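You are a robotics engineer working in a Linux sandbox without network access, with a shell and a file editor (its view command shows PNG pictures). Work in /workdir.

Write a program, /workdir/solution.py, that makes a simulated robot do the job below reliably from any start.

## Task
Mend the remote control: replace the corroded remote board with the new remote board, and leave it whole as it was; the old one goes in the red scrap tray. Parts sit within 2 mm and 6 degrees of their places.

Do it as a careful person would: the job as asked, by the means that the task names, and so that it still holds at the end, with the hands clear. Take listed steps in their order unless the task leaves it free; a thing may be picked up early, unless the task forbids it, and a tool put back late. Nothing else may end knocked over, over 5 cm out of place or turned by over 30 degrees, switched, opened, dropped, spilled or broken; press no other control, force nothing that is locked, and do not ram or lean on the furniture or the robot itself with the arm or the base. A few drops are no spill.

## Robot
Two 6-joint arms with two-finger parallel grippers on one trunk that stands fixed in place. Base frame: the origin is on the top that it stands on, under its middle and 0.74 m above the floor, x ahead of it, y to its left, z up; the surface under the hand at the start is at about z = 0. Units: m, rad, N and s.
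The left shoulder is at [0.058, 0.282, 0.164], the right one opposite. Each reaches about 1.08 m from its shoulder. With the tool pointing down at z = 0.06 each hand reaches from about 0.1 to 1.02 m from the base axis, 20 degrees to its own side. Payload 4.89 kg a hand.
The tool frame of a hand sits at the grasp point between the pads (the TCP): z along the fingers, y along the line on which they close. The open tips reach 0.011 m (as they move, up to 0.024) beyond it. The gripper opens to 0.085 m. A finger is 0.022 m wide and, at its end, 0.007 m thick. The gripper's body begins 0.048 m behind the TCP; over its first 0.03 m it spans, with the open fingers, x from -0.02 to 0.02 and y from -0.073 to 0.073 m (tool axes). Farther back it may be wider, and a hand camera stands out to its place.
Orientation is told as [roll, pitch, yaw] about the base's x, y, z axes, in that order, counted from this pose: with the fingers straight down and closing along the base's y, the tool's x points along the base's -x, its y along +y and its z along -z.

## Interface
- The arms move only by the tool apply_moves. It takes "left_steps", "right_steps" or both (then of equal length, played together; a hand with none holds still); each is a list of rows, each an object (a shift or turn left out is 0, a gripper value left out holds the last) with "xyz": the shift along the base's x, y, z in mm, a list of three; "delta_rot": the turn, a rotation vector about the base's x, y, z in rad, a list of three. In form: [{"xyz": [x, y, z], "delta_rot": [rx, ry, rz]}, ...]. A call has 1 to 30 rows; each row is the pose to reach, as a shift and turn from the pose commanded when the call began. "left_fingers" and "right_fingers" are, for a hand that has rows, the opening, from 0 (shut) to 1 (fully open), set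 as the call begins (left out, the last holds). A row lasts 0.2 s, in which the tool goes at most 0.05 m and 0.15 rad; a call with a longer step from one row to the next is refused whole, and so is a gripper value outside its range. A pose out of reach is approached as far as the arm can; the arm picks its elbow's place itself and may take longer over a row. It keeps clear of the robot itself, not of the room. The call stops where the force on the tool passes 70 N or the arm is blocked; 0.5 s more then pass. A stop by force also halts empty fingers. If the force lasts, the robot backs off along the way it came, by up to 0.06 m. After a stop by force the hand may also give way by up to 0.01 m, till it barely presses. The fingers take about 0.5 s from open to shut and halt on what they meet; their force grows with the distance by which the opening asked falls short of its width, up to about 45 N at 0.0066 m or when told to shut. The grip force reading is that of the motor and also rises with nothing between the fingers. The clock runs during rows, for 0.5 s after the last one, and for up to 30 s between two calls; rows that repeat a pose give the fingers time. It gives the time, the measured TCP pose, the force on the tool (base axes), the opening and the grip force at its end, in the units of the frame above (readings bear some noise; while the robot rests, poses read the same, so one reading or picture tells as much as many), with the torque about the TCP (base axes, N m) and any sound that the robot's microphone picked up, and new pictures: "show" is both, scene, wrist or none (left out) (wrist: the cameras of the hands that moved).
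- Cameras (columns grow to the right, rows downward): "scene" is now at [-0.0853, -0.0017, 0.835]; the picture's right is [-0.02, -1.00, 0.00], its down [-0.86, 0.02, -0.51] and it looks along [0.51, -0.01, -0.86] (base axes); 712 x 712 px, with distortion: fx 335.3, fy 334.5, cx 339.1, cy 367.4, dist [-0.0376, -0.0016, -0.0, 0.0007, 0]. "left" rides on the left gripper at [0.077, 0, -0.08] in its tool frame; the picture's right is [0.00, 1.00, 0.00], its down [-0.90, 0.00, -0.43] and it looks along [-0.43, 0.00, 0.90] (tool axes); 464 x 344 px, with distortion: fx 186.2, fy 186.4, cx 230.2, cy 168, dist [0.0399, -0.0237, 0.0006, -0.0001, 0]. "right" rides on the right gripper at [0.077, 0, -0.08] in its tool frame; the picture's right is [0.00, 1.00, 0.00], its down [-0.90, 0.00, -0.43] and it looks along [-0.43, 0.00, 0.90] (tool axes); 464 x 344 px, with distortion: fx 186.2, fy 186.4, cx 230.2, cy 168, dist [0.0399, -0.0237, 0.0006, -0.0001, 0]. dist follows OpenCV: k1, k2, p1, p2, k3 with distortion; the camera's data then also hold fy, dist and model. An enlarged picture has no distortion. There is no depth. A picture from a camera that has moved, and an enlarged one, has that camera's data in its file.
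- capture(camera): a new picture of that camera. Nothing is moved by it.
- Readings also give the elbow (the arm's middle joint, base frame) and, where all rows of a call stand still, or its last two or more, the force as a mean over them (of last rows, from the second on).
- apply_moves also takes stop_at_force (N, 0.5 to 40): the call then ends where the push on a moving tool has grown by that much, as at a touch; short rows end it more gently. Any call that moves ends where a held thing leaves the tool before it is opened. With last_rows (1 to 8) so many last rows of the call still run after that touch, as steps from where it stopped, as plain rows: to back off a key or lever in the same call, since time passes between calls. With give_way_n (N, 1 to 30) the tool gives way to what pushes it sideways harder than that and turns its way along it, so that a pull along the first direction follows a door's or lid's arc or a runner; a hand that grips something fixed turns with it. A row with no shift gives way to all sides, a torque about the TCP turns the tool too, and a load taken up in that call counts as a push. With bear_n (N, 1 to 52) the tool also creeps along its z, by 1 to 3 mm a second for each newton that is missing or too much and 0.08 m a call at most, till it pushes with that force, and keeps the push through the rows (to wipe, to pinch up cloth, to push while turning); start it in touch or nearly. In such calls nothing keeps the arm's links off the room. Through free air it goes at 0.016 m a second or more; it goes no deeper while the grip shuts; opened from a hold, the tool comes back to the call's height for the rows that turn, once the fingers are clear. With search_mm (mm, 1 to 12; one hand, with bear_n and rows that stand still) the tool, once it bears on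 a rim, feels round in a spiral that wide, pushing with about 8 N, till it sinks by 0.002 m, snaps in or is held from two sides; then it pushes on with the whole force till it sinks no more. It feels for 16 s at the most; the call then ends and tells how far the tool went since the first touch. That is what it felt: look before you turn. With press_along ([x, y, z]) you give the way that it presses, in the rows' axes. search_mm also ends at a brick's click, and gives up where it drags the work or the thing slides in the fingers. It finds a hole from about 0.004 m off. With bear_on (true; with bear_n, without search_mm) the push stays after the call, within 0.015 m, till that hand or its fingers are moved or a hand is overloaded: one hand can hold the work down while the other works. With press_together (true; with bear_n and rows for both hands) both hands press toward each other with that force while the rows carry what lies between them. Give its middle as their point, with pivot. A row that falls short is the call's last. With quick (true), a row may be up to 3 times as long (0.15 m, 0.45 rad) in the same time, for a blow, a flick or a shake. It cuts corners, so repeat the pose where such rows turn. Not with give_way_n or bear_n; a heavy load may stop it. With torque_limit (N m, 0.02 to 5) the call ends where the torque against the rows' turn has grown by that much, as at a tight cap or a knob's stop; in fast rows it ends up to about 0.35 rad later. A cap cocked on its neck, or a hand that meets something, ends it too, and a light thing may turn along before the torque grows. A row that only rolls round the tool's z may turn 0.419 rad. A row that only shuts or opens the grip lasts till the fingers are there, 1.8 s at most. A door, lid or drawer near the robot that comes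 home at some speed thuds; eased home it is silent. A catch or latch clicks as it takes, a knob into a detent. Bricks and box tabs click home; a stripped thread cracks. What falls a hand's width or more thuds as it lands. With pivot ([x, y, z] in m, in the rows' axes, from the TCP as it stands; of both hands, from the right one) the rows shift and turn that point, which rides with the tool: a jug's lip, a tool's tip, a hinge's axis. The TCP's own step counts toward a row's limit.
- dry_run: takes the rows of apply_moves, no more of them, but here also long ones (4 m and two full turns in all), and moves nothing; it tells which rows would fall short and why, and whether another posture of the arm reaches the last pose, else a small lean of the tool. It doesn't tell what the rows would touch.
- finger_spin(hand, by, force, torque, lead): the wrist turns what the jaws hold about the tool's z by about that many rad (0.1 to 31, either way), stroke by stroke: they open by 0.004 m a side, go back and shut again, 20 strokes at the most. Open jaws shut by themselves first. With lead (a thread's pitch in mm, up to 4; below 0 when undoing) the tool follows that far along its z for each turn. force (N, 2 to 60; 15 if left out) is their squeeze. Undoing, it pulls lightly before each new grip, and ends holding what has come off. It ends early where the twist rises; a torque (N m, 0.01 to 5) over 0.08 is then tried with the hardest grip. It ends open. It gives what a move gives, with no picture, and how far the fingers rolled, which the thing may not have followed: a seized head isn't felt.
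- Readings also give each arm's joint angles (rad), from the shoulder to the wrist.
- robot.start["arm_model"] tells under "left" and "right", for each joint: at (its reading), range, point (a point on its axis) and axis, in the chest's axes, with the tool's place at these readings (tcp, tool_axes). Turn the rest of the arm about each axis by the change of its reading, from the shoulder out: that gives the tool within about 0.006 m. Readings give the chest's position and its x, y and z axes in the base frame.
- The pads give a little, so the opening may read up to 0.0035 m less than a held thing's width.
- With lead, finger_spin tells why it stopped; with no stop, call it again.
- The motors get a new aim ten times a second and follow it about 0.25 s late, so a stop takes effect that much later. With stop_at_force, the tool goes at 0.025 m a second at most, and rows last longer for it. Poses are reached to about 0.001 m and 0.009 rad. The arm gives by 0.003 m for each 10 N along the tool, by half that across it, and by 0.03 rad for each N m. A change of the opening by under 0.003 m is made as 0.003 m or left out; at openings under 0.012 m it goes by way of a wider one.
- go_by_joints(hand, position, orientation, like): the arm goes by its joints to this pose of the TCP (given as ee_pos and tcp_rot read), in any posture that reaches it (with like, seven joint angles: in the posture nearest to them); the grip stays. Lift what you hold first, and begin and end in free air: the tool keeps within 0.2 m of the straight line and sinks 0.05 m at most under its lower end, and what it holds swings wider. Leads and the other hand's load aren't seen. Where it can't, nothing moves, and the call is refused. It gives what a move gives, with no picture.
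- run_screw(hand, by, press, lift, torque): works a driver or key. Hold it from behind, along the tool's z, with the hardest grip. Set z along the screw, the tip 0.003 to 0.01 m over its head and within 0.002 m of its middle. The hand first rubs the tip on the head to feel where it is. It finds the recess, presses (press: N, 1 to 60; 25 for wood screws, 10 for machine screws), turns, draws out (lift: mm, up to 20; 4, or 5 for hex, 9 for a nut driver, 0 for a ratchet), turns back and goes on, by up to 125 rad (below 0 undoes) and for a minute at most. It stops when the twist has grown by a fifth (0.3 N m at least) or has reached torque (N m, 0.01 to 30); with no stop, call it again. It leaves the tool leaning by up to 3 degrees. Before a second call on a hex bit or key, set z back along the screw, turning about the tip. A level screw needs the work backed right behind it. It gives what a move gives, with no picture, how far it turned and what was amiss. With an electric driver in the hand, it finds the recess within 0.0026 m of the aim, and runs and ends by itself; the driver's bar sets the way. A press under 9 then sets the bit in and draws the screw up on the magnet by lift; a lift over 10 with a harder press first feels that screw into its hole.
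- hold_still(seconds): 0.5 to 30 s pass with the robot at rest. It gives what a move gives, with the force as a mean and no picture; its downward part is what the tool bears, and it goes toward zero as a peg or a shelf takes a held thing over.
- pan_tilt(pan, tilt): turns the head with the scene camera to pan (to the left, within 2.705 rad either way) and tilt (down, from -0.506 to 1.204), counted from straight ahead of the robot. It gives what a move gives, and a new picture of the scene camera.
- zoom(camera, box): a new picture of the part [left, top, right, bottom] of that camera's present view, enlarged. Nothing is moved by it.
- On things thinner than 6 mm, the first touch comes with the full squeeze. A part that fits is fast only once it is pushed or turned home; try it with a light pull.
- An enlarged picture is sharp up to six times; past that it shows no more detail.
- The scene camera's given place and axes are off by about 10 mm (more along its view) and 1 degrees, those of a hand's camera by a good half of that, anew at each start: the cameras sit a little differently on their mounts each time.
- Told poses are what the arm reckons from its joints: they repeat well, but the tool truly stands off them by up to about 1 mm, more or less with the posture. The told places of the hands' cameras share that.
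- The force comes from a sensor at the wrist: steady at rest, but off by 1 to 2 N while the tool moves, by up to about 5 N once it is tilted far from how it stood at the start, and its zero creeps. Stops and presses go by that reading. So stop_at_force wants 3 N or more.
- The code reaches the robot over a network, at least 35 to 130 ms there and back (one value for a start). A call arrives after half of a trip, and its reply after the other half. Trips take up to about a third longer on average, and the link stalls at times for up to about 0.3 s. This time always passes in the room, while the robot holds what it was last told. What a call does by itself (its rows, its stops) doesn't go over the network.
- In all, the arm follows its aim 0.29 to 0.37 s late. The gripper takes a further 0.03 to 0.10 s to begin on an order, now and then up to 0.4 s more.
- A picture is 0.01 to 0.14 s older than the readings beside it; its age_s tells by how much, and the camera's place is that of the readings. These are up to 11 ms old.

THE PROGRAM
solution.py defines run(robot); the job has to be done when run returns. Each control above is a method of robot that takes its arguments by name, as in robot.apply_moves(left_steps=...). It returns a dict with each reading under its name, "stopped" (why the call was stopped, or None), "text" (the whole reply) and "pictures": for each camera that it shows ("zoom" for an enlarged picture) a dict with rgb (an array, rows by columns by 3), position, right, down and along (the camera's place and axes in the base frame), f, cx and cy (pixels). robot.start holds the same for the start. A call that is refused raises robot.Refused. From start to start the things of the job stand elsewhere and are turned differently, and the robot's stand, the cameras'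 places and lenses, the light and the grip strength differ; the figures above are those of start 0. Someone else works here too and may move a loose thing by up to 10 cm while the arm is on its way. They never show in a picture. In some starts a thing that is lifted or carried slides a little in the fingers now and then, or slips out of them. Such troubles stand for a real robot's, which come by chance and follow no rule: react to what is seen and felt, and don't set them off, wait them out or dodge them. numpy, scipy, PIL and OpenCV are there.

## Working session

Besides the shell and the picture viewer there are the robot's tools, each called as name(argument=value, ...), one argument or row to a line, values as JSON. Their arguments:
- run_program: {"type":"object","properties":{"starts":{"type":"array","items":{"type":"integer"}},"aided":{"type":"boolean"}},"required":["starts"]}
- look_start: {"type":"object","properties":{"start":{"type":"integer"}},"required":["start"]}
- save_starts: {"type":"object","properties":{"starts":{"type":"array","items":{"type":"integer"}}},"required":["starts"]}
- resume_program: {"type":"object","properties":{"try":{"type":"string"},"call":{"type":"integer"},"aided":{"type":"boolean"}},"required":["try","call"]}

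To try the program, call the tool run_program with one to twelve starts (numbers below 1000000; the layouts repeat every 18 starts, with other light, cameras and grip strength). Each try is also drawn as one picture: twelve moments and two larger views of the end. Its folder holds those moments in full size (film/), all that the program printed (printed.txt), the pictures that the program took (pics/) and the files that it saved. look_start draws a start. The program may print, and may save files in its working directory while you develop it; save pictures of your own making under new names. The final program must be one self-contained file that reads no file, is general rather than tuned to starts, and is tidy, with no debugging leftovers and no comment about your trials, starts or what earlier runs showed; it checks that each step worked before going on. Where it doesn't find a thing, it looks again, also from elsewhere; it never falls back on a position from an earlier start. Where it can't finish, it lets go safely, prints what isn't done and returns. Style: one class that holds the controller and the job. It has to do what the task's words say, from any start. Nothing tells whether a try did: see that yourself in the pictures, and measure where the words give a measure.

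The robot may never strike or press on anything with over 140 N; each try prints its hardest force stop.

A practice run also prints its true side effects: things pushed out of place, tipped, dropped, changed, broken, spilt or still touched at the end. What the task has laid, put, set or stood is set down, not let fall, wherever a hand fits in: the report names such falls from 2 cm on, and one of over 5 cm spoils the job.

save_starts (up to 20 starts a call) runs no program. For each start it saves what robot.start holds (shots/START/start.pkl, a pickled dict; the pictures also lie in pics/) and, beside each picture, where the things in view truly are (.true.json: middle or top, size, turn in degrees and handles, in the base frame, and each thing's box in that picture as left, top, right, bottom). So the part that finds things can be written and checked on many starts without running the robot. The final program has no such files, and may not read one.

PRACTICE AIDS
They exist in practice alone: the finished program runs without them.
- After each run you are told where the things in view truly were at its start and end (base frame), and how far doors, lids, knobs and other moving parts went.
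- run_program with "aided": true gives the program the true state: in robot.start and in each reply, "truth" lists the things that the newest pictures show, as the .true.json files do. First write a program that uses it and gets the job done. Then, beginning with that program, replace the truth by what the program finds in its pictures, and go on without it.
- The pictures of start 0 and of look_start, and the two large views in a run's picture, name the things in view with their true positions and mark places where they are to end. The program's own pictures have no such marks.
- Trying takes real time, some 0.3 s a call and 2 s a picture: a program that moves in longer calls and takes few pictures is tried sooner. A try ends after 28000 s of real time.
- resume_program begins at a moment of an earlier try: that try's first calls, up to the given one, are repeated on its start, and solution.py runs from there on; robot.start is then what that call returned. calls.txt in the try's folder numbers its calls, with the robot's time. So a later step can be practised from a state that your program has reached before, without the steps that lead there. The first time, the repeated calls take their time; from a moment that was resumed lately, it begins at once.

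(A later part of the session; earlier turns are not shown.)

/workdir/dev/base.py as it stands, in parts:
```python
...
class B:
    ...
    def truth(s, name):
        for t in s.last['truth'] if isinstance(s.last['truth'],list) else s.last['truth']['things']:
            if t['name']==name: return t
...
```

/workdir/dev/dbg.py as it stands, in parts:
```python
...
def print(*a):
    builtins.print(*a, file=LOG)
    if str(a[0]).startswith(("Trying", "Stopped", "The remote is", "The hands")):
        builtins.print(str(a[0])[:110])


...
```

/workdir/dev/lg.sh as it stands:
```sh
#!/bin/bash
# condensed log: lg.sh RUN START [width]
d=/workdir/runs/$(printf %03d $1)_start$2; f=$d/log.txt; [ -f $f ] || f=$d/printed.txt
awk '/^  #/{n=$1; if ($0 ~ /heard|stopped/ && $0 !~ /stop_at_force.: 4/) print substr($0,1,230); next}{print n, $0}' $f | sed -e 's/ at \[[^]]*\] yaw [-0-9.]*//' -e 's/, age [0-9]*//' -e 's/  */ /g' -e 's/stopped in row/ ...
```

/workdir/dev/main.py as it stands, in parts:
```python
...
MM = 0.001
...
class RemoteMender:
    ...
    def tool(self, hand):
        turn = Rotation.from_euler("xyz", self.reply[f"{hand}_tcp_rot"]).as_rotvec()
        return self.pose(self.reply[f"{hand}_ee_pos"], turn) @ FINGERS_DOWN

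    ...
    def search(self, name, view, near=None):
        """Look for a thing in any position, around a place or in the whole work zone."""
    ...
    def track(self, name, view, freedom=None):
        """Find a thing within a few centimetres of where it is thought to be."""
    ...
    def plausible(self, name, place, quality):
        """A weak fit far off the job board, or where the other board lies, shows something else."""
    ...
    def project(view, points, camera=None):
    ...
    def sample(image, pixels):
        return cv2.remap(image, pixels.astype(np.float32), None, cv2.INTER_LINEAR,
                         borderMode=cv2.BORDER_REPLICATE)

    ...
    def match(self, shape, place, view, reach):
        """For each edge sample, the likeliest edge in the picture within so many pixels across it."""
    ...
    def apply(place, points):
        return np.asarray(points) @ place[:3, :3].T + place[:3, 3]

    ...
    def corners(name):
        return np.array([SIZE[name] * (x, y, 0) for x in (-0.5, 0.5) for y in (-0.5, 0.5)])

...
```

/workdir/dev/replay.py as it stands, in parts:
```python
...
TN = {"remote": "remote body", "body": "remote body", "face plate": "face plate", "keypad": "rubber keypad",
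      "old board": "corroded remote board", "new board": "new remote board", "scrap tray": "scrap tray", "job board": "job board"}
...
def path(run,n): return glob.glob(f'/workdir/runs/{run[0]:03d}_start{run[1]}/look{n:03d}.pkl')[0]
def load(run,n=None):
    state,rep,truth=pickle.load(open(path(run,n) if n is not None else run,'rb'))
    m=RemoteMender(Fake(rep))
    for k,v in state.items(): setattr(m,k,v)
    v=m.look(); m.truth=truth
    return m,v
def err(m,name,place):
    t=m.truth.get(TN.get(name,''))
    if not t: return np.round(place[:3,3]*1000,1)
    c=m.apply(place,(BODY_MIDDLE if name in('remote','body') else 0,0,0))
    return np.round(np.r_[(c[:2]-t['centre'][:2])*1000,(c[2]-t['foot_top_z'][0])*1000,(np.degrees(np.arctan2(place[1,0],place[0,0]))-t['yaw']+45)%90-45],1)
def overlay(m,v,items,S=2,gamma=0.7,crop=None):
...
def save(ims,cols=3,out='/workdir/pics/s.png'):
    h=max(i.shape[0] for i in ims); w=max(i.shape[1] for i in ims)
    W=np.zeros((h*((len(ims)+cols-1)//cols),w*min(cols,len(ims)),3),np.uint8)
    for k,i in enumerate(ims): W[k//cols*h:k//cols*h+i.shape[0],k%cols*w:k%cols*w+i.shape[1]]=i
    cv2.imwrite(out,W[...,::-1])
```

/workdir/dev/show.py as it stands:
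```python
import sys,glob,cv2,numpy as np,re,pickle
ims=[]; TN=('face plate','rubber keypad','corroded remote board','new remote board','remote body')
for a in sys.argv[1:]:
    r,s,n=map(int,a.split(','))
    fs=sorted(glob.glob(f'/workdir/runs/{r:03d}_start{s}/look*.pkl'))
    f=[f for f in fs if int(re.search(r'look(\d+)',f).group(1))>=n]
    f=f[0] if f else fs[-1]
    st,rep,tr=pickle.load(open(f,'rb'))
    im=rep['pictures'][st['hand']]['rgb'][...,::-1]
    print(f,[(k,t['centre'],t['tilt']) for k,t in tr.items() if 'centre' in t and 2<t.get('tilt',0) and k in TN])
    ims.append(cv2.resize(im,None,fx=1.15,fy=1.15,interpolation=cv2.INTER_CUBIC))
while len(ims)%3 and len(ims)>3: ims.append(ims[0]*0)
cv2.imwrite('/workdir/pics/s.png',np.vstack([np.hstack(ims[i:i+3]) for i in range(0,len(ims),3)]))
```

View /workdir/pics/s.png

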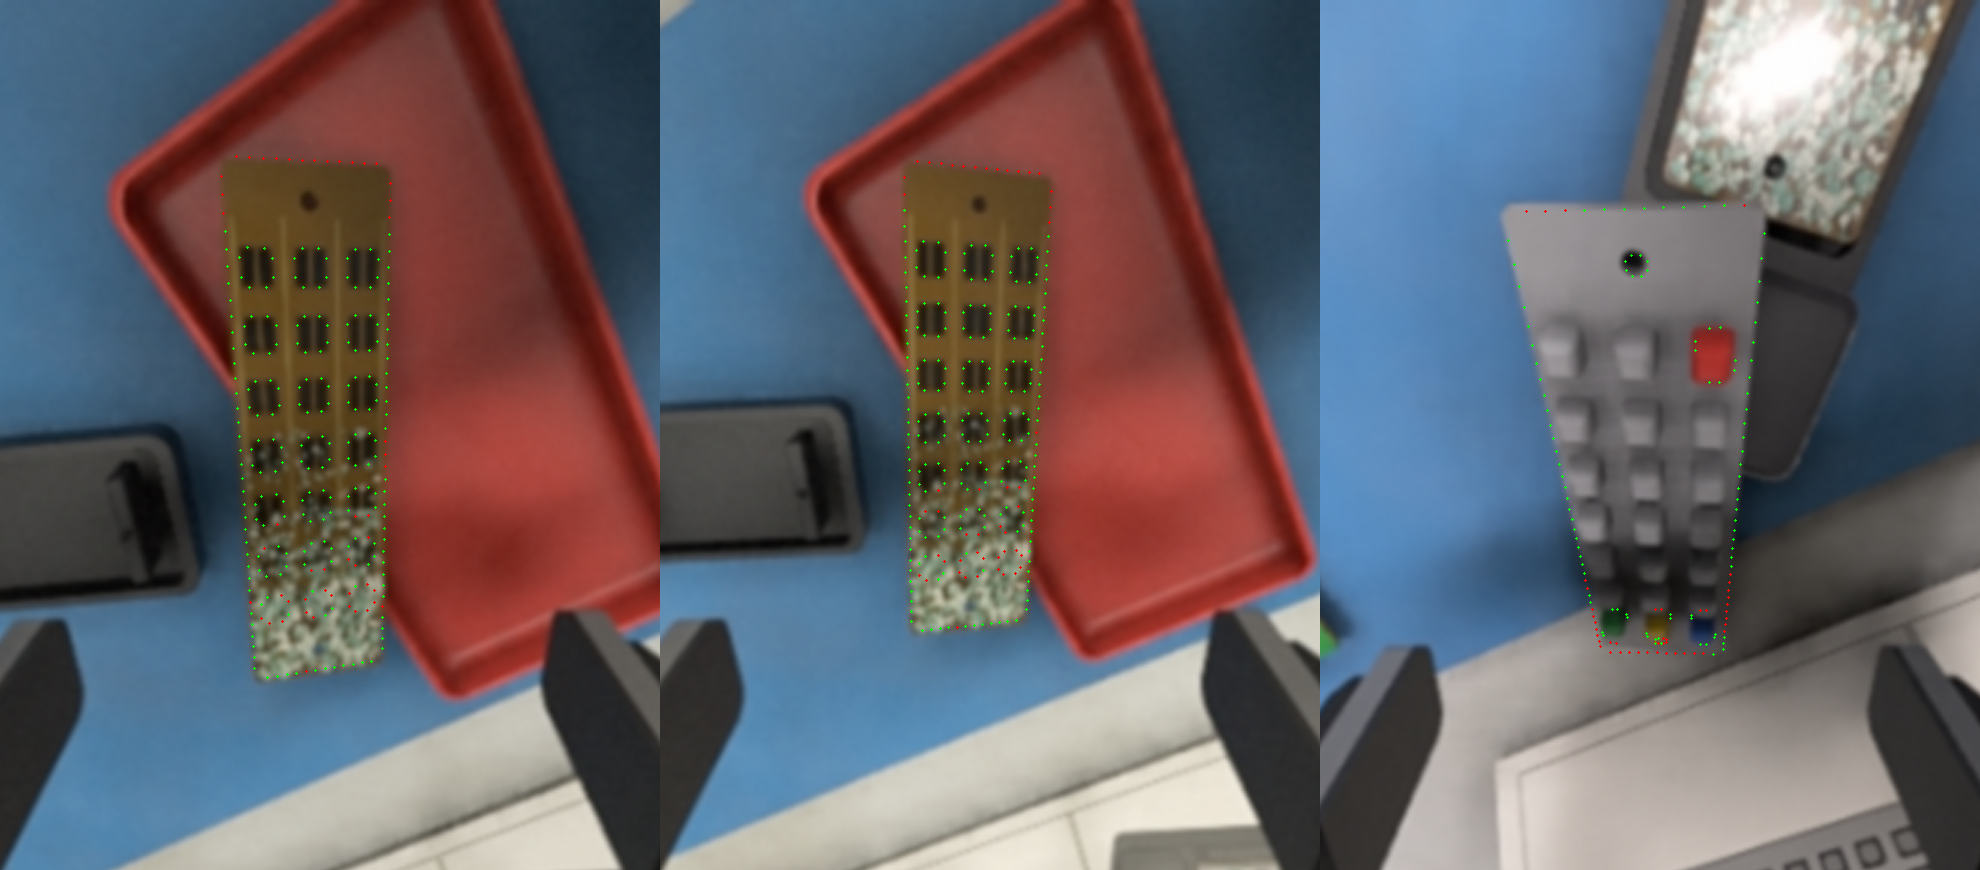

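```bash
cd /workdir; cat > /tmp/b.py <<'EOF'
import sys,re,os; sys.path.insert(0,'/workdir/dev')
os.environ['OMP_NUM_THREADS']='1'
from replay import *
from multiprocessing import Pool
cv2.setNumThreads(1)
jobs=[]
for d in sorted(glob.glob('/workdir/runs/0[56]*_start*')):
    r,s=map(int,re.search(r'(\d+)_start(\d+)',d).groups())
    if r<50 or not os.path.exists(d+'/log.txt'): continue
    n=0; seen=set()
    for l in open(d+'/log.txt'):
        g=re.match(r'  #(\d+)',l)
        if g: n=int(g.group(1)); continue
        g=re.match(r' (REJECT|ACCEPT) \[.*?\] (face plate|keypad|old board|new board|body|remote|scrap tray) at',l)
        if g and n not in seen:
            seen.add(n)
            if g.group(1)=='REJECT' and os.path.exists(f'{d}/look{n:03d}.pkl'): jobs.append((r,s,n,g.group(2)))
print(len(jobs))
def f(j):
    r,s,n,name=j
    try:
        m,v=load((r,s),n)
        if v.tool[2,3]>0.2 or name not in m.places or not m.truth: return None
        got=[]
        def acc(nm,found,needed):
            got.extend(found); return False
        m.accept=acc
        m.track(name,v)
        p,q=max([h for h in got if m.plausible(name,*h)],key=lambda h:h[1],default=(np.eye(4),0))
        return (round(float(q),2),j,err(m,name,p).tolist(),round(float(np.degrees(np.arccos(min(1,p[2,2])))),1),m.truth.get(TN[name],{}).get('tilt'))
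    except Exception as e: return None
with Pool(2) as P: R=[x for x in P.map(f,jobs) if x]
pickle.dump(R,open('/tmp/R.pkl','wb'))
for x in sorted(R,reverse=True):
    if 0.44<x[0]<0.66: print(x)
EOF
time python3 /tmp/b.py | cut -c1-120 | head -90
```

```text
335
(0.65, (53, 40, 296, 'face plate'), [-8.2, 3.6, 23.8, -0.2], 36.2, 39)
(0.62, (50, 37, 173, 'old board'), [-0.7, -1.5, 16.1, -0.3], 12.8, 14)
(0.6, (57, 27, 193, 'old board'), [-0.3, -0.1, -0.9, -0.1], 0.3, 0)
(0.6, (57, 21, 132, 'face plate'), [-2.1, -1.9, 19.6, -0.2], 26.2, 27)
(0.6, (56, 31, 421, 'old board'), [-1.1, 0.6, -0.2, 0.2], 0.8, 0)
(0.6, (51, 30, 177, 'old board'), [-1.0, -0.0, 12.6, -0.6], 31.3, 32)
(0.59, (60, 18, 130, 'keypad'), [-1.9, 0.4, -0.3, -0.1], 0.2, 0)
(0.59, (59, 31, 276, 'old board'), [-0.5, 0.9, 5.8, -0.5], 5.1, 6)
(0.59, (57, 27, 247, 'old board'), [-0.3, -0.2, -0.9, -0.1], 0.2, 0)
(0.59, (57, 27, 220, 'old board'), [-0.2, -0.1, -0.5, -0.1], 0.2, 0)
(0.59, (57, 27, 181, 'old board'), [-0.2, 0.0, -0.6, -0.1], 0.7, 0)
(0.59, (57, 21, 129, 'face plate'), [-2.0, -2.1, 19.3, -0.2], 26.6, 27)
(0.59, (56, 31, 415, 'old board'), [-0.5, 0.3, -0.8, 0.1], 0.2, 0)
(0.59, (56, 26, 596, 'body'), [-2.0, 1.0, -0.3, -2.8], 0.0, 0)
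(0.59, (56, 18, 148, 'keypad'), [-2.1, 0.9, -0.5, -0.2], 0.4, 0)
(0.59, (54, 32, 355, 'body'), [-1.4, 0.7, 0.2, 1.2], 0.0, 0)
(0.58, (61, 27, 222, 'old board'), [-1.8, 0.8, 11.9, -0.0], 14.8, 14)
(0.58, (61, 27, 220, 'old board'), [-2.0, 0.5, 12.0, -0.0], 14.8, 14)
(0.58, (61, 27, 211, 'old board'), [-26.8, 15.2, 8.2, -0.3], 11.4, 14)
(0.58, (57, 27, 243, 'old board'), [-0.1, 0.0, -0.9, -0.1], 0.7, 0)
(0.58, (57, 26, 361, 'old board'), [-0.1, 1.9, 4.5, -0.1], 20.2, 20)
(0.58, (56, 31, 419, 'old board'), [-1.0, 0.5, -0.6, 0.2], 0.4, 0)
(0.58, (56, 31, 417, 'old board'), [-0.7, 0.3, -1.1, 0.1], 0.3, 0)
(0.58, (56, 31, 412, 'old board'), [-0.3, 0.3, -0.8, 0.1], 0.2, 0)
(0.58, (56, 27, 242, 'body'), [3.5, -2.2, 0.6, 0.8], 0.0, 0)
(0.57, (61, 21, 205, 'old board'), [-0.3, -1.4, -3.4, -1.9], 7.8, 0)
(0.57, (57, 27, 216, 'old board'), [-0.1, 0.0, -0.9, -0.2], 1.3, 0)
(0.57, (57, 26, 370, 'old board'), [-0.3, 1.1, 4.1, -0.1], 20.4, 20)
(0.57, (57, 26, 364, 'old board'), [-0.2, 1.7, 4.4, -0.2], 20.4, 20)
(0.57, (56, 27, 245, 'body'), [3.3, -1.9, 0.6, 0.7], 0.0, 0)
(0.57, (54, 32, 377, 'body'), [-1.3, 0.9, 0.1, 1.2], 0.0, 0)
(0.57, (54, 32, 285, 'body'), [-1.7, 0.4, 0.2, 1.1], 0.0, 0)
(0.57, (50, 37, 170, 'old board'), [1.4, 26.2, 17.2, -0.2], 0.4, 14)
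(0.56, (61, 27, 218, 'old board'), [-1.8, 1.0, 12.0, 0.0], 15.3, 14)
(0.56, (61, 25, 414, 'body'), [-0.1, 0.5, -0.5, -0.0], 0.0, 0)
(0.56, (60, 35, 75, 'face plate'), [3.1, 0.1, 15.3, 0.5], 36.0, 37)
(0.56, (57, 27, 283, 'old board'), [-0.5, -0.1, -0.7, -0.1], 0.2, 0)
(0.56, (57, 27, 245, 'old board'), [-0.3, -0.1, -0.8, -0.1], 0.3, 0)
(0.56, (56, 31, 407, 'old board'), [-0.6, -0.0, -1.3, 0.1], 0.2, 0)
(0.55, (61, 27, 214, 'old board'), [-1.8, 0.5, 11.8, 0.0], 15.0, 14)
(0.55, (57, 27, 218, 'old board'), [-0.4, -0.2, -1.2, -0.2], 0.3, 0)
(0.55, (57, 27, 168, 'old board'), [-0.2, 0.1, -1.0, -0.2], 0.7, 0)
(0.55, (50, 37, 177, 'old board'), [-0.9, -1.3, 15.4, -0.2], 13.0, 14)
(0.54, (61, 31, 154, 'keypad'), [-1.4, 0.8, 26.6, -0.3], 22.1, 24)
(0.54, (60, 35, 555, 'body'), [-0.7, 1.4, 0.3, -0.5], 0.0, 0)
(0.54, (59, 21, 265, 'face plate'), [0.2, -0.5, 3.9, -0.3], 10.0, 0)
(0.54, (57, 27, 272, 'old board'), [-0.1, -0.0, -0.4, -0.1], 0.4, 0)
(0.54, (56, 29, 418, 'body'), [-6.6, 0.8, 0.1, 0.4], 0.0, 0)
(0.53, (50, 37, 175, 'old board'), [0.4, 11.7, 14.8, -0.8], 0.8, 14)
(0.53, (50, 30, 180, 'old board'), [-1.5, -0.1, 8.1, -0.5], 29.1, 29)
(0.52, (60, 35, 549, 'body'), [-0.6, 1.2, 0.3, -0.4], 0.0, 0)
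(0.52, (57, 27, 305, 'old board'), [-0.1, -1.0, -0.9, -0.4], 0.4, 0)
(0.52, (56, 29, 401, 'body'), [-4.6, 0.9, 0.1, -3.4], 0.0, 0)
(0.52, (56, 29, 399, 'body'), [-6.4, 0.5, 0.1, -0.7], 0.0, 0)
(0.51, (56, 27, 247, 'body'), [3.6, -2.2, 0.6, 0.9], 0.0, 0)
(0.51, (54, 23, 581, 'face plate'), [5.7, 213.4, -7.6, -7.3], 11.0, 90)
(0.5, (61, 20, 306, 'keypad'), [-99.9, 166.2, 19.1, 14.5], 0.6, 175)
(0.5, (60, 33, 381, 'keypad'), [-17.6, 77.1, 17.9, -2.3], 0.6, 180)
(0.5, (60, 33, 377, 'keypad'), [-17.6, 77.2, 17.8, -2.4], 0.7, 180)
(0.5, (60, 18, 356, 'keypad'), [-49.2, 91.4, 19.2, -3.5], 0.6, 161)
(0.5, (60, 18, 348, 'keypad'), [-49.1, 91.5, 19.0, -3.4], 0.9, 161)
(0.5, (57, 26, 372, 'old board'), [20.2, -21.8, 32.0, 0.9], 1.1, 20)
(0.5, (56, 26, 599, 'body'), [-3.3, 0.8, -0.4, -3.5], 0.0, 0)
(0.5, (53, 37, 168, 'old board'), [-7.5, -10.6, -5.6, 0.5], 14.1, 0)
(0.5, (50, 32, 283, 'keypad'), [-47.3, -163.5, 16.3, 2.1], 0.0, 180)
(0.48, (60, 33, 371, 'keypad'), [-17.5, 77.3, 17.2, -2.3], 0.9, 180)
(0.48, (57, 27, 259, 'old board'), [-0.3, -0.1, -0.6, -0.2], 0.7, 0)
(0.48, (57, 27, 231, 'old board'), [-0.1, 0.1, -0.9, -0.1], 0.5, 0)
(0.48, (57, 27, 204, 'old board'), [-0.1, 0.2, -0.5, -0.1], 0.7, 0)
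(0.48, (57, 26, 366, 'old board'), [20.9, -21.6, 27.0, 0.5], 0.6, 20)
(0.48, (54, 25, 150, 'keypad'), [2.5, -9.0, 2.0, -0.2], 15.6, 16)
(0.48, (53, 40, 226, 'face plate'), [-3.1, -2.3, 16.1, 2.3], 32.3, 39)
(0.48, (53, 37, 162, 'old board'), [-7.7, -10.9, -4.5, -0.1], 13.5, 0)
(0.48, (50, 32, 296, 'keypad'), [-47.4, -164.0, 16.8, 2.1], 0.2, 180)
(0.48, (50, 32, 271, 'keypad'), [-47.4, -163.5, 16.3, 2.0], 0.3, 180)
(0.47, (54, 25, 414, 'face plate'), [-9.6, -10.1, 6.7, 1.1], 32.2, 34)
(0.47, (53, 28, 278, 'old board'), [0.2, -0.8, -1.0, -0.2], 0.5, 0)
(0.46, (61, 20, 314, 'keypad'), [-99.7, 165.9, 19.1, 14.4], 0.4, 175)
(0.46, (61, 20, 310, 'keypad'), [-99.7, 165.9, 19.0, 14.4], 1.4, 175)
(0.46, (60, 18, 352, 'keypad'), [-49.3, 91.3, 19.2, -3.4], 0.4, 161)
(0.46, (57, 25, 120, 'face plate'), [3.0, -5.7, 19.2, -0.1], 33.9, 39)
(0.46, (57, 21, 153, 'face plate'), [-4.5, -3.3, 14.4, 0.4], 29.1, 39)
(0.46, (50, 32, 260, 'keypad'), [-47.3, -163.3, 16.3, 2.0], 0.4, 180)
(0.46, (50, 27, 226, 'keypad'), [-54.9, 19.1, 17.6, -3.5], 1.1, 180)
(0.45, (54, 23, 573, 'face plate'), [10.4, 207.3, 17.6, -7.9], 0.4, 90)
(0.45, (53, 28, 285, 'old board'), [0.5, -0.8, -1.3, -0.2], 0.5, 0)
real	1m53.108s
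user	3m36.142s
sys	0m4.813s
```

```bash
cd /workdir; cat > /tmp/a.py <<'EOF'
import sys; sys.path.insert(0,'/workdir/dev')
from replay import *
ims=[]
for run,n,name in (((57,27),168,'old board'),((57,27),204,'old board'),((56,31),407,'old board'),((53,28),278,'old board'),((60,18),130,'keypad'),((61,21),205,'old board')):
    m,v=load(run,n)
    got=[]
    def acc(nm,found,needed):
        got.extend(found); return False
    m.accept=acc
    m.track(name,v)
    p,q=max(got,key=lambda h:h[1])
    sh=m.shapes[name]; f=m.match(sh,p,v,2.5)
    print(q,err(m,name,p),[(int(f.close[g].sum()),int(f.seen[g].sum()),int(g.sum())) for g in sh.groups])
    ims.append(overlay(m,v,[(name,p)],S=2,gamma=0.8,crop=(150,0,310,290)))
save(ims,6)
EOF
python3 /tmp/a.py
```

```text
0.5463095238095237 [-0.2  0.1 -1.  -0.2] [(13, 24, 24), (39, 72, 72), (136, 168, 168)]
0.47519841269841273 [-0.1  0.2 -0.5 -0.1] [(9, 24, 24), (39, 72, 72), (136, 168, 168)]
0.5591931216931217 [-0.6 -0.  -1.3  0.1] [(11, 24, 24), (65, 72, 72), (104, 168, 168)]
0.4748677248677249 [ 0.2 -0.8 -1.  -0.2] [(9, 24, 24), (38, 72, 72), (138, 168, 168)]
0.5875 [-1.9  0.4 -0.3 -0.1] [(19, 40, 40), (54, 72, 72), (28, 32, 32)]
0.5678042328042328 [-0.3 -1.4 -3.4 -1.9] [(16, 24, 24), (62, 72, 72), (89, 168, 168)]
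```

View /workdir/pics/s.png

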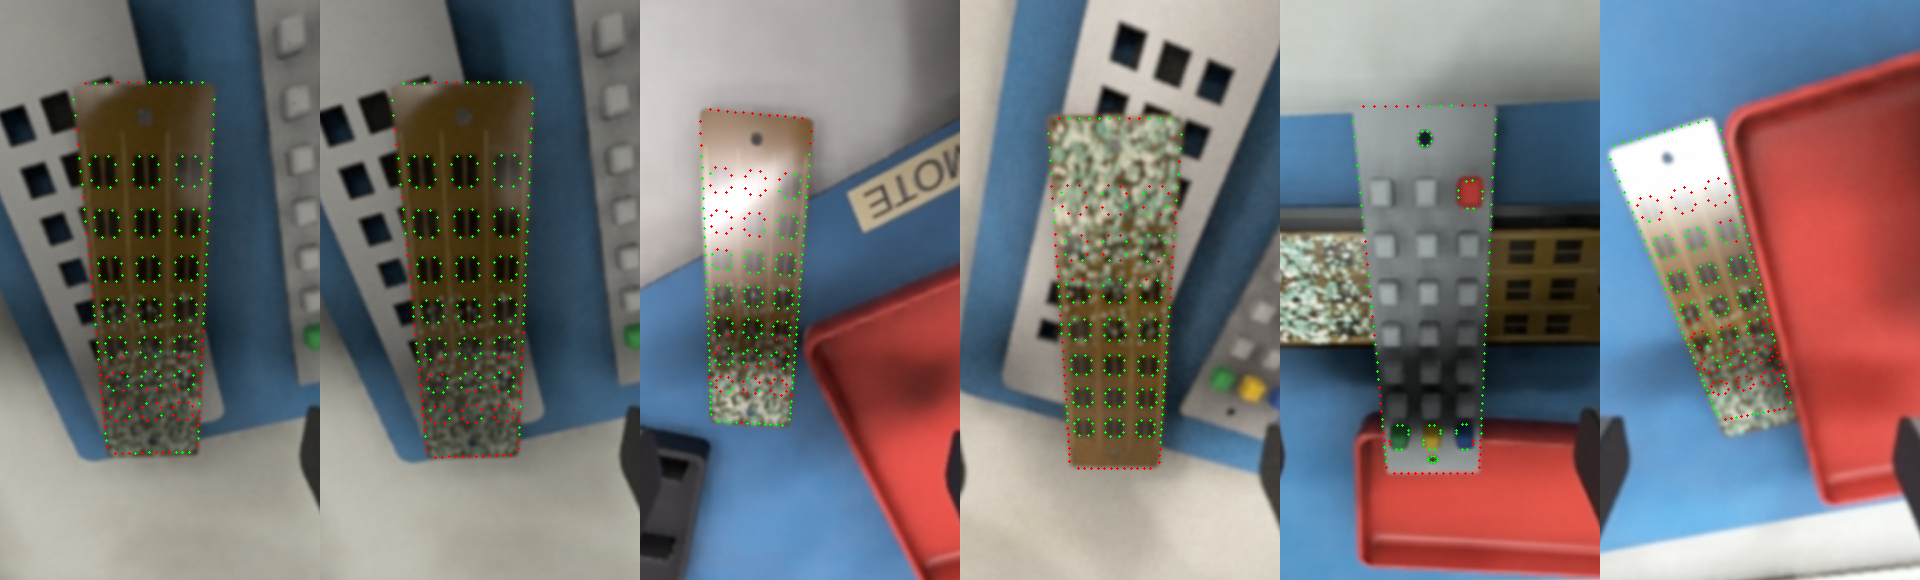

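```bash
cd /workdir; cat > /tmp/c.py <<'EOF'
import glob,re,os,numpy as np,collections
Q=collections.defaultdict(list)
for d in sorted(glob.glob('/workdir/runs/0[3-6]*_start*')):
    r,s=map(int,re.search(r'(\d+)_start(\d+)',d).groups())
    if r<39 or not os.path.exists(d+'/log.txt'): continue
    step=None;n=0;dirty=False; last={}
    for l in open(d+'/log.txt'):
        g=re.match(r'  #(\d+)',l)
        if g: n=int(g.group(1)); continue
        if l.startswith('====='):
            if step:
                for k,v in last.items(): Q[(step,k)].append(v)
            step=l[6:26].strip(); last={}; continue
        g=re.match(r' (REJECT|ACCEPT) \[(.*?)\] (face plate|keypad|old board|new board|body|remote|scrap tray) at',l)
        if g: last[g.group(3)]=(max(map(float,g.group(2).split(','))),r,s,n)
for k,v in Q.items():
    v.sort(); print(k,len(v),'median',v[len(v)//2][0],v[:4])
EOF
python3 /tmp/c.py | cut -c1-190
```

```text
('find', 'remote') 70 median 0.96 [(0.96, 42, 12, 6), (0.96, 42, 24, 5), (0.96, 42, 27, 6), (0.96, 42, 29, 6)]
('find', 'new board') 70 median 1.0 [(0.98, 42, 24, 5), (0.98, 45, 24, 8), (0.98, 47, 24, 8), (0.98, 53, 40, 8)]
('find', 'scrap tray') 8 median 0.95 [(0.7, 42, 20, 6), (0.73, 42, 31, 5), (0.76, 42, 18, 5), (0.81, 42, 12, 6)]
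('calibrate', 'new board') 70 median 1.0 [(0.88, 48, 43, 25), (0.91, 45, 43, 25), (0.91, 47, 12, 25), (0.91, 47, 43, 25)]
('calibrate', 'remote') 70 median 0.96 [(0.88, 57, 25, 34), (0.9, 48, 37, 32), (0.9, 50, 30, 34), (0.9, 53, 40, 34)]
('plate', 'remote') 70 median 0.97 [(0.92, 57, 19, 55), (0.93, 45, 43, 52), (0.93, 50, 32, 54), (0.93, 50, 35, 52)]
('plate', 'face plate') 70 median 1.0 [(0.66, 50, 29, 85), (0.66, 51, 29, 86), (0.66, 53, 29, 86), (0.66, 53, 40, 87)]
('OUT17', 'keypad') 14 median 0.98 [(0.77, 42, 12, 103), (0.8, 42, 18, 441), (0.87, 42, 12, 321), (0.91, 42, 29, 176)]
('IN17', 'body') 10 median 1.0 [(0.85, 42, 26, 276), (0.89, 42, 12, 166), (0.89, 42, 12, 355), (0.93, 42, 18, 267)]
('IN17', 'keypad') 10 median 1.0 [(0.99, 42, 27, 295), (1.0, 42, 12, 166), (1.0, 42, 12, 355), (1.0, 42, 18, 267)]
('OUT0', 'keypad') 13 median 0.98 [(0.81, 42, 12, 389), (0.85, 42, 12, 192), (0.89, 42, 31, 99), (0.92, 42, 29, 245)]
('IN0', 'body') 11 median 0.93 [(0.8, 42, 26, 390), (0.87, 42, 26, 136), (0.89, 42, 12, 223), (0.89, 42, 12, 432)]
('IN0', 'keypad') 11 median 1.0 [(0.97, 42, 27, 151), (0.99, 42, 24, 252), (0.99, 42, 27, 361), (1.0, 42, 12, 223)]
('OUT11', 'keypad') 13 median 0.99 [(0.82, 42, 18, 367), (0.83, 42, 12, 462), (0.84, 42, 12, 249), (0.9, 42, 18, 166)]
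('IN11', 'body') 12 median 1.0 [(0.76, 42, 26, 199), (0.8, 42, 26, 500), (0.89, 42, 12, 288), (0.93, 42, 18, 202)]
('IN11', 'keypad') 12 median 1.0 [(0.98, 42, 27, 422), (0.99, 42, 27, 214), (1.0, 42, 12, 288), (1.0, 42, 18, 202)]
('find the remote and', 'remote') 84 median 0.96 [(0.95, 52, 54, 4), (0.96, 43, 22, 5), (0.96, 43, 28, 5), (0.96, 43, 34, 5)]
('find the remote and', 'new board') 84 median 1.0 [(0.98, 43, 40, 8), (0.98, 54, 24, 8), (0.98, 56, 24, 8), (0.98, 61, 24, 8)]
("calibrate the hand's", 'new board') 84 median 1.0 [(0.88, 43, 43, 25), (0.94, 43, 22, 24), (0.94, 49, 12, 25), (0.94, 49, 22, 24)]
("calibrate the hand's", 'remote') 84 median 0.96 [(0.87, 52, 58, 37), (0.88, 52, 45, 40), (0.88, 56, 25, 37), (0.9, 54, 19, 34)]
('find the scrap tray', 'scrap tray') 84 median 0.89 [(0.63, 43, 37, 36), (0.64, 60, 33, 44), (0.66, 49, 26, 38), (0.66, 52, 44, 45)]
('take the face plate', 'remote') 83 median 0.96 [(0.88, 54, 19, 54), (0.9, 43, 39, 46), (0.92, 43, 35, 45), (0.92, 56, 19, 55)]
('take the face plate', 'face plate') 83 median 1.0 [(0.66, 49, 29, 80), (0.66, 49, 36, 76), (0.66, 52, 47, 81), (0.66, 52, 58, 90)]
('take the keypad out', 'keypad') 82 median 0.99 [(0.91, 43, 36, 108), (0.91, 43, 40, 105), (0.92, 60, 20, 185), (0.95, 54, 19, 172)]
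('put the old board in', 'old board') 76 median 0.79 [(0.71, 43, 40, 139), (0.72, 49, 39, 167), (0.73, 49, 33, 161), (0.73, 60, 33, 276)]
('put the old board in', 'scrap tray') 76 median 1.0 [(0.96, 49, 35, 167), (0.96, 60, 35, 246), (0.99, 54, 27, 258), (1.0, 43, 22, 145)]
('fit the new board', 'body') 71 median 1.0 [(0.85, 60, 26, 346), (0.87, 56, 26, 402), (0.89, 54, 26, 298), (0.9, 49, 26, 198)]
('fit the new board', 'new board') 71 median 1.0 [(0.94, 54, 27, 293), (0.94, 56, 27, 276), (0.95, 43, 34, 163), (0.95, 43, 37, 212)]
('fit the keypad', 'body') 66 median 1.0 [(0.85, 54, 26, 382), (0.87, 60, 26, 406), (0.92, 49, 12, 232), (0.92, 52, 48, 252)]
('fit the keypad', 'keypad') 66 median 1.0 [(0.96, 54, 18, 516), (0.96, 54, 19, 523), (0.96, 61, 19, 336), (0.97, 43, 42, 221)]
('map', 'scrap tray') 62 median 0.8 [(0.63, 50, 33, 44), (0.63, 50, 37, 44), (0.64, 45, 26, 38), (0.64, 53, 37, 44)]
('OUT', 'keypad') 104 median 0.97 [(0.8, 45, 29, 156), (0.81, 45, 12, 123), (0.81, 45, 12, 378), (0.84, 47, 12, 289)]
('IN', 'body') 57 median 1.0 [(0.85, 45, 26, 269), (0.85, 45, 26, 400), (0.89, 45, 26, 139), (0.89, 45, 26, 331)]
('IN', 'keypad') 57 median 1.0 [(0.97, 48, 28, 252), (0.98, 45, 43, 144), (0.99, 45, 24, 270), (0.99, 45, 24, 363)]
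('take', 'keypad') 9 median 0.88 [(0.72, 50, 32, 232), (0.79, 50, 32, 159), (0.81, 50, 27, 166), (0.86, 50, 32, 214)]
('take', 'old board') 72 median 0.87 [(0.6, 53, 35, 212), (0.62, 53, 30, 267), (0.62, 53, 35, 269), (0.63, 51, 37, 178)]
('take', 'face plate') 31 median 0.88 [(0.64, 53, 40, 118), (0.65, 59, 21, 99), (0.66, 53, 40, 97), (0.66, 57, 21, 102)]
('take', 'body') 15 median 0.99 [(0.66, 59, 26, 257), (0.72, 59, 26, 223), (0.9, 59, 26, 166), (0.95, 59, 24, 160)]
('put the old board in', 'body') 1 median 1.0 [(1.0, 60, 28, 215)]
```

```bash
cd /workdir; dev/lg.sh 61 33 150 | sed -n '/DROP new board/,$p' | head -60
```

```text
#273 DROP new board
#275 Trying again to fit the new board: the new board slipped out of the fingers.
#279 ACCEPT [0.98, 0.48, 0.48] body tilt 0.0 | ERR xy [-1.1 -1.1] z 0.1 yaw 0.6 (tilt 0)
#283 ACCEPT [0.94, 0.29, 0.25] new board tilt 1.4 | ERR xy [-1.2 -1.3] z 0.6 yaw 0.6 (tilt 2)
#288 ACCEPT [0.88, 0.37, 0.29] new board tilt 1.7 | ERR xy [-1.2 -1.4] z 0.8 yaw 0.6 (tilt 2)
#293 HOLD [ 29.6 0.1 23.1 17.6 -15.6 -4.3] new board tilt 1.7 | ERR xy [-0.9 -0.9] z 1.3 yaw -0.1 (tilt 2)
#299 HOLD [ 29.3 -0.8 23. 25.9 -16.3 -2.3] new board tilt 1.3 | ERR xy [-0.6 -1.4] z 0.9 yaw 0.0 (tilt 2)
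#303 Trying again to fit the new board: the new board needed a better grip.
#306 ACCEPT [1.0, 0.48, 0.45] body tilt 0.0 | ERR xy [-1.1 -1.1] z 0.1 yaw 0.6 (tilt 0)
#310 ACCEPT [1.0, 0.3, 0.29] new board tilt 0.4 | ERR xy [-0.3 -0.7] z -0.8 yaw 0.6 (tilt 0)
#315 ACCEPT [1.0, 0.3, 0.29] new board tilt 0.4 | ERR xy [-0.4 -0.9] z -0.9 yaw 0.5 (tilt 0)
#320 HOLD [-0.2 -0.7 23.8 -0.3 -5.4 -2.4] new board tilt 0.3 | ERR xy [-1.4 -1.6] z -1.3 yaw -0.2 (tilt 0)
#322 HOLD [-0.1 0.1 23.5 -6.1 -4.8 -3.2] new board tilt 0.5 | ERR xy [-0.7 -1.3] z -0.0 yaw -0.2 (tilt 0)
#322 ACCEPT [1.0, 0.47, 0.46] body tilt 0.0 | ERR xy [-1. -1.1] z 0.0 yaw 0.6 (tilt 0)
#325 HOLD [ 0. 0.3 23.1 -3.6 -3.5 -3.5] new board tilt 0.2 | ERR xy [-1.1 -0.7] z -0.3 yaw -0.2 (tilt 0)
 #326 509s l n4 [0.334, 0.0186, 0.0583] [-0.005, 0.0, -2.136] F[-0.4, -0.4, -0.2] w0.0339 g0.1 {'stop_at_force': 7} [' 3 (left hand): the held thing l
#327 Trying again to fit the new board: the new board slipped out of the fingers.
#331 ACCEPT [0.69, 0.46, 0.38] body tilt 0.0 | ERR xy [-0.9 -1.1] z 0.0 yaw 0.6 (tilt 0)
#335 REJECT [0.29, 0.19, 0.16, 0.29] new board tilt 0.1 | ERR xy [ 18.3 -12.9] z 12.1 yaw 0.6 (tilt 27)
#335 REJECT [0.41, 0.29, 0.27, 0.24] new board tilt 6.5 | ERR xy [-3.2 3.2] z -17.1 yaw 0.7 (tilt 27)
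#338 ACCEPT [0.18, 0.17, 0.11, 0.18] new board tilt 25.8 | ERR xy [-0.2 -1.1] z 8.1 yaw 0.5 (tilt 27)
#348 Trying again to fit the new board: the new board had to be pushed clear first.
#351 ACCEPT [0.71, 0.53, 0.4] body tilt 0.0 | ERR xy [-1. -1.] z 0.1 yaw 0.6 (tilt 0)
#355 ACCEPT [0.18, 0.08, 0.07, 0.16] new board tilt 27.5 | ERR xy [-0.1 -0.9] z 8.2 yaw 0.4 (tilt 27)
#366 Trying again to fit the new board: the new board had to be pushed clear first.
#369 ACCEPT [0.69, 0.45, 0.37] body tilt 0.0 | ERR xy [-0.7 -0.9] z 0.0 yaw 0.6 (tilt 0)
#373 ACCEPT [0.17, 0.08, 0.08, 0.16] new board tilt 27.3 | ERR xy [ 0.1 -1. ] z 8.1 yaw 0.4 (tilt 27)
#384 Trying again to fit the new board: the new board had to be pushed clear first.
#387 ACCEPT [0.69, 0.46, 0.33] body tilt 0.0 | ERR xy [-0.9 -0.8] z 0.1 yaw 0.6 (tilt 0)
#391 ACCEPT [0.17, 0.08, 0.07, 0.16] new board tilt 27.5 | ERR xy [ 0.1 -0.9] z 8.1 yaw 0.4 (tilt 27)
#402 Trying again to fit the new board: the new board had to be pushed clear first.
#405 ACCEPT [0.69, 0.46, 0.33] body tilt 0.0 | ERR xy [-0.9 -1.1] z 0.1 yaw 0.6 (tilt 0)
#409 ACCEPT [0.17, 0.08, 0.08, 0.18] new board tilt 27.6 | ERR xy [ 0.2 -0.9] z 8.1 yaw 0.4 (tilt 27)
#420 Trying again to fit the new board: the new board had to be pushed clear first.
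#423 ACCEPT [0.72, 0.47, 0.38] body tilt 0.0 | ERR xy [-1.3 -0.9] z 0.0 yaw 0.6 (tilt 0)
#427 ACCEPT [0.2, 0.09, 0.08, 0.16] new board tilt 27.4 | ERR xy [ 0.1 -0.8] z 8.3 yaw 0.4 (tilt 27)
#438 Trying again to fit the new board: the new board had to be pushed clear first.
#441 ACCEPT [0.72, 0.72, 0.48] body tilt 0.0 | ERR xy [-0.9 -1.1] z 0.0 yaw 0.6 (tilt 0)
#445 ACCEPT [0.17, 0.08, 0.07, 0.16] new board tilt 27.6 | ERR xy [-0. -0.9] z 8.1 yaw 0.4 (tilt 27)
#456 Trying again to fit the new board: the new board had to be pushed clear first.
#459 ACCEPT [0.69, 0.69, 0.37] body tilt 0.0 | ERR xy [-1. -0.9] z 0.0 yaw 0.6 (tilt 0)
#463 ACCEPT [0.17, 0.08, 0.08, 0.24] new board tilt 27.0 | ERR xy [-0.4 -1.6] z 8.1 yaw 0.4 (tilt 27)
#474 Trying again to fit the new board: the new board had to be pushed clear first.
#477 ACCEPT [0.68, 0.68, 0.37] body tilt 0.0 | ERR xy [-0.7 -1. ] z 0.1 yaw 0.6 (tilt 0)
#481 ACCEPT [0.19, 0.08, 0.07, 0.17] new board tilt 26.9 | ERR xy [-0.4 -1.6] z 7.9 yaw 0.4 (tilt 27)
#492 Trying again to fit the new board: the new board had to be pushed clear first.
#495 ACCEPT [0.69, 0.4, 0.38] body tilt 0.0 | ERR xy [-1. -1.1] z 0.1 yaw 0.6 (tilt 0)
#499 ACCEPT [0.17, 0.08, 0.08, 0.16] new board tilt 26.9 | ERR xy [-0.4 -1.4] z 8.0 yaw 0.4 (tilt 27)
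#510 Trying again to fit the new board: the new board had to be pushed clear first.
#513 ACCEPT [0.69, 0.69, 0.33] body tilt 0.0 | ERR xy [-1. -1.1] z 0.0 yaw 0.6 (tilt 0)
#517 ACCEPT [0.16, 0.08, 0.08, 0.16] new board tilt 26.9 | ERR xy [-0.1 -1.6] z 8.0 yaw 0.4 (tilt 27)
#528 Trying again to fit the new board: the new board had to be pushed clear first.
#531 ACCEPT [0.69, 0.53, 0.37] body tilt 0.0 | ERR xy [-0.8 -0.9] z 0.0 yaw 0.6 (tilt 0)
#535 ACCEPT [0.17, 0.08, 0.07, 0.26] new board tilt 26.9 | ERR xy [-0.3 -1.5] z 7.8 yaw 0.4 (tilt 27)
#546 Trying again to fit the new board: the new board had to be pushed clear first.
#549 ACCEPT [0.69, 0.42, 0.36] body tilt 0.0 | ERR xy [-1.1 -1. ] z 0.0 yaw 0.6 (tilt 0)
#553 ACCEPT [0.16, 0.08, 0.07, 0.16] new board tilt 27.0 | ERR xy [-0.1 -1.4] z 8.1 yaw 0.4 (tilt 27)
#564 Trying again to fit the new board: the new board had to be pushed clear first.
#567 ACCEPT [0.69, 0.44, 0.4] body tilt 0.0 | ERR xy [-1. -1.2] z 0.0 yaw 0.6 (tilt 0)
#571 ACCEPT [0.17, 0.08, 0.07, 0.17] new board tilt 26.9 | ERR xy [-0.2 -1.5] z 7.8 yaw 0.3 (tilt 27)
```

```bash
cd /workdir; python3 dev/show.py 61,33,325 61,33,331 61,33,355; sed -n '/#322 /,/#349 /p' runs/061_start33/log.txt | cut -c1-190; cat > /tmp/a.py <<'EOF'
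import sys; sys.path.insert(0,'/workdir/dev')
from replay import *
m,v=load((61,33),355)
m.track('new board',v)
b=m.places['body']; p=m.places['new board']
print(np.round(m.apply(inv(b),m.apply(p,m.corners('new board')))*1000,1))
print(m.truth['new remote board'], m.truth['remote body'])
EOF
python3 /tmp/a.py
```

```text
/workdir/runs/061_start33/look325.pkl []
/workdir/runs/061_start33/look331.pkl [('new remote board', [0.306, 0.038, 0.016], 27)]
/workdir/runs/061_start33/look355.pkl [('new remote board', [0.306, 0.038, 0.016], 27)]
  #322 504s l n1 [0.3221, -0.0013, 0.0705] [0.003, 0.005, -2.136] F[-0.2, -0.5, -0.4] w0.0375 g19.0 {'show': 'wrist'} 
 HOLD [-0.1  0.1 23.5 -6.1 -4.8 -3.2] new board at [322.3  -1.3  47. ] yaw -122.2 tilt 0.5 | ERR xy [-0.7 -1.3] z -0.0 yaw -0.2 (tilt 0, age 0)
 ACCEPT [1.0, 0.47, 0.46] body at [333.7  18.8   7. ] yaw -122.4 tilt 0.0 | ERR xy [-1.  -1.1] z 0.0 yaw 0.6 (tilt 0, age 0)
  #323 506s l n4 [0.3337, 0.0182, 0.0679] [-0.003, 0.0, -2.136] F[-0.5, -0.1, -0.6] w0.0375 g19.3  
  #324 507s l n2 [0.3337, 0.0184, 0.0658] [-0.003, 0.0, -2.136] F[-0.2, -0.1, -0.1] w0.0375 g18.7 {'stop_at_force': 7} 
  #325 508s l n1 [0.3337, 0.0184, 0.0658] [-0.003, 0.0, -2.136] F[-0.3, -0.1, -0.3] w0.0375 g18.3 {'show': 'wrist'} 
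 HOLD [ 0.   0.3 23.1 -3.6 -3.5 -3.5] new board at [333.9  18.3  42.7] yaw -122.2 tilt 0.2 | ERR xy [-1.1 -0.7] z -0.3 yaw -0.2 (tilt 0, age 0)
  #326 509s l n4 [0.334, 0.0186, 0.0583] [-0.005, 0.0, -2.136] F[-0.4, -0.4, -0.2] w0.0339 g0.1 {'stop_at_force': 7} ['stopped in row 3 (left hand): the held thing left the tool; the comman'
  #327 510s l n1 [0.334, 0.0184, 0.0582] [-0.005, 0.0, -2.136] F[-0.3, -0.2, -0.1] w0.0339 g0.0  
Trying again to fit the new board: the new board slipped out of the fingers.
  #328 511s l n4 [0.3337, 0.0184, 0.0797] [-0.005, 0.0, -2.136] F[-0.7, -0.3, -0.7] w0.0339 g0.1  
  #329 512s l n2 [0.3232, 0.0022, 0.0799] [-0.005, 0.0, -2.136] F[0.2, 0.0, -0.5] w0.0852 g0.0 {'left_fingers': 1.0} 
  #330 514s l n4 [0.3232, 0.0016, 0.0703] [-0.005, 0.0, -2.136] F[0.1, -0.5, 0.1] w0.0852 g0.0 {'stop_at_force': 7} 
  #331 515s l n1 [0.3231, 0.0016, 0.0704] [-0.005, 0.0, -2.136] F[0.0, -0.5, -0.1] w0.0852 g0.0 {'show': 'wrist'} 
 ACCEPT [0.69, 0.46, 0.38] body at [333.8  18.8   7. ] yaw -122.4 tilt 0.0 | ERR xy [-0.9 -1.1] z 0.0 yaw 0.6 (tilt 0, age 0)
  #332 516s l n3 [0.3231, 0.0021, 0.0798] [-0.005, 0.0, -2.136] F[-0.5, -0.2, -0.7] w0.0852 g0.1  
  #333 517s l n2 [0.3231, 0.0009, 0.0796] [-0.005, 0.0, -2.136] F[-0.4, -0.1, -0.7] w0.0852 g0.1 {'left_fingers': 1.0} 
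  #334 518s l n4 [0.3233, 0.0009, 0.0701] [-0.005, 0.0, -2.136] F[-0.4, 0.0, -0.4] w0.0852 g0.1 {'stop_at_force': 7} 
  #335 519s l n1 [0.3233, 0.0009, 0.0702] [-0.005, 0.0, -2.136] F[-0.3, 0.1, -0.5] w0.0852 g0.1 {'show': 'wrist'} 
 REJECT [0.29, 0.19, 0.16, 0.29] new board at [324.3  25.1  19.1] yaw -122.4 tilt 0.1 | ERR xy [ 18.3 -12.9] z 12.1 yaw 0.6 (tilt 27, age 0)
 REJECT [0.41, 0.29, 0.27, 0.24] new board at [302.8  41.2 -10.1] yaw -122.3 tilt 6.5 | ERR xy [-3.2  3.2] z -17.1 yaw 0.7 (tilt 27, age 0)
  #336 523s l n3 [0.3231, 0.0009, 0.0796] [-0.005, 0.0, -2.136] F[-0.4, 0.2, -0.8] w0.0852 g0.2  
  #337 524s l n2 [0.3231, 0.001, 0.09] [-0.003, 0.0, -2.136] F[-0.7, -0.3, -0.5] w0.0852 g0.2 {'left_fingers': 1.0} 
  #338 525s l n1 [0.3231, 0.001, 0.0899] [-0.005, 0.0, -2.136] F[-0.6, -0.2, -0.7] w0.0852 g0.0 {'show': 'wrist'} 
 ACCEPT [0.18, 0.17, 0.11, 0.18] new board at [305.8  36.9  15.1] yaw -122.5 tilt 25.8 | ERR xy [-0.2 -1.1] z 8.1 yaw 0.5 (tilt 27, age 0)
  #339 dry_run 
  #340 dry_run 
  #341 dry_run 
  #342 dry_run 
  #343 527s l n2 [0.3287, 0.0218, 0.0803] [-0.005, -0.002, -2.135] F[-0.4, -0.8, -0.2] w0.0 g27.7 {'left_fingers': 0.0} 
  #344 528s l n4 [0.3287, 0.0217, 0.0651] [0.002, 0.004, -2.135] F[-0.6, -0.3, 0.2] w0.0 g28.4 {'stop_at_force': 7} 
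  #345 533s l n20 [0.3289, 0.022, 0.0499] [0.002, 0.004, -2.136] F[-0.4, -0.3, 0.0] w0.0 g27.8 {'stop_at_force': 4} 
  #346 536s l n10 [0.3002, 0.0405, 0.0501] [0.002, 0.004, -2.136] F[0.0, -0.2, -0.3] w0.0 g28.0 {'stop_at_force': 10} 
  #347 537s l n2 [0.3027, 0.0389, 0.0502] [0.002, 0.004, -2.136] F[0.0, 0.0, -0.4] w0.0 g27.4  
  #348 538s l n5 [0.3025, 0.0393, 0.0796] [0.002, 0.004, -2.136] F[-0.3, 0.1, -0.5] w0.0 g27.5  
Trying again to fit the new board: the new board had to be pushed clear first.
  #349 540s l n3 [0.3233, 0.0018, 0.0793] [0.0, 0.0, -2.135] F[0.0, -0.2, -0.5] w0.0852 g0.1 {'left_fingers': 1.0} 
[[-65.5 -49.9  -1.2]
 [-65.5 -16.2  16.3]
 [ 64.5 -50.4  -0. ]
 [ 64.5 -16.7  17.5]]
{'name': 'new remote board', 'centre': [0.306, 0.038, 0.016], 'size': [0.13, 0.038, 0.002], 'yaw': -123.0, 'tilt': 27, 'foot_top_z': [0.007, 0.026]} {'name': 'remote body', 'centre': [0.324, 0.003, 0.02], 'size': [0.185, 0.05, 0.026], 'yaw': -123.0, 'tilt': 0, 'foot_top_z': [0.007, 0.034]}
```

View /workdir/pics/s.png

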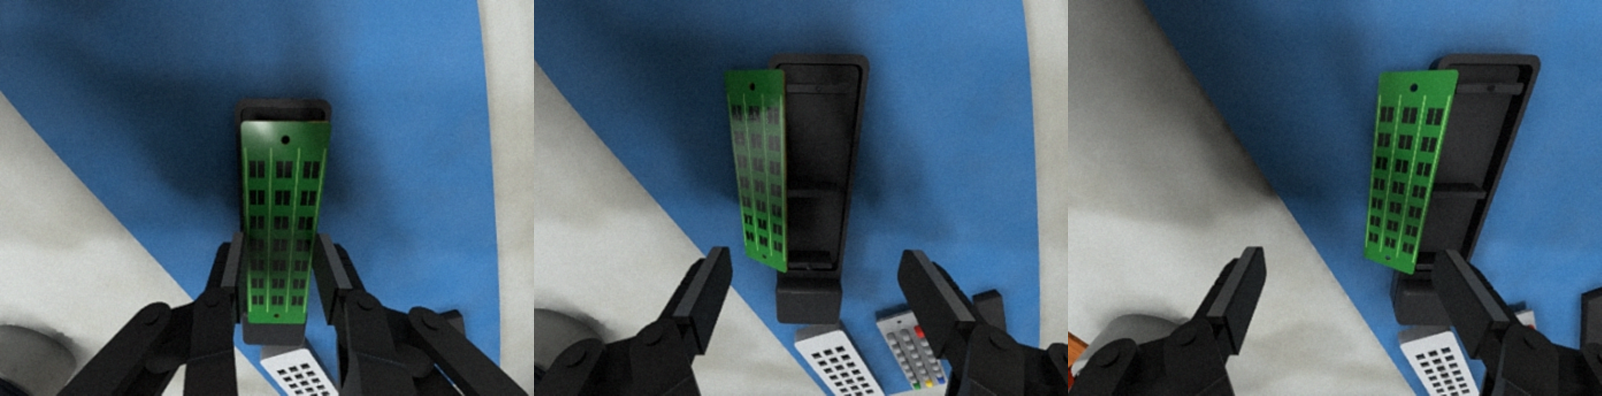

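```bash
cd /workdir; cat > /tmp/a.py <<'EOF'
import sys; sys.path.insert(0,'/workdir/dev')
from replay import *
ims=[]
for run,n in (((61,33),306),((61,33),279),((61,27),207)):
    m,v=load(run,n)
    m.track('body',v)
    b=m.places['body']
    x,y=np.meshgrid(np.arange(-80,120,0.2),np.arange(-30,30,0.2))
    P=m.apply(b,np.dstack([x,y,np.full_like(x,18.4)])*MM)
    im=m.sample(v.image,m.project(v,P))
    im=np.clip(255*(im/110)**0.8,0,255).astype(np.uint8).copy()
    for k in range(-70,80,10): cv2.line(im,(int((k+80)*5),0),(int((k+80)*5),20 if k else 40),(255,255,0),1)
    for k in range(-20,30,10): cv2.line(im,(0,int((k+30)*5)),(20,int((k+30)*5)),(255,255,0),1)
    ims.append(im)
save(ims[:2],1)
EOF
python3 /tmp/a.py
```

```text
(no output)
```

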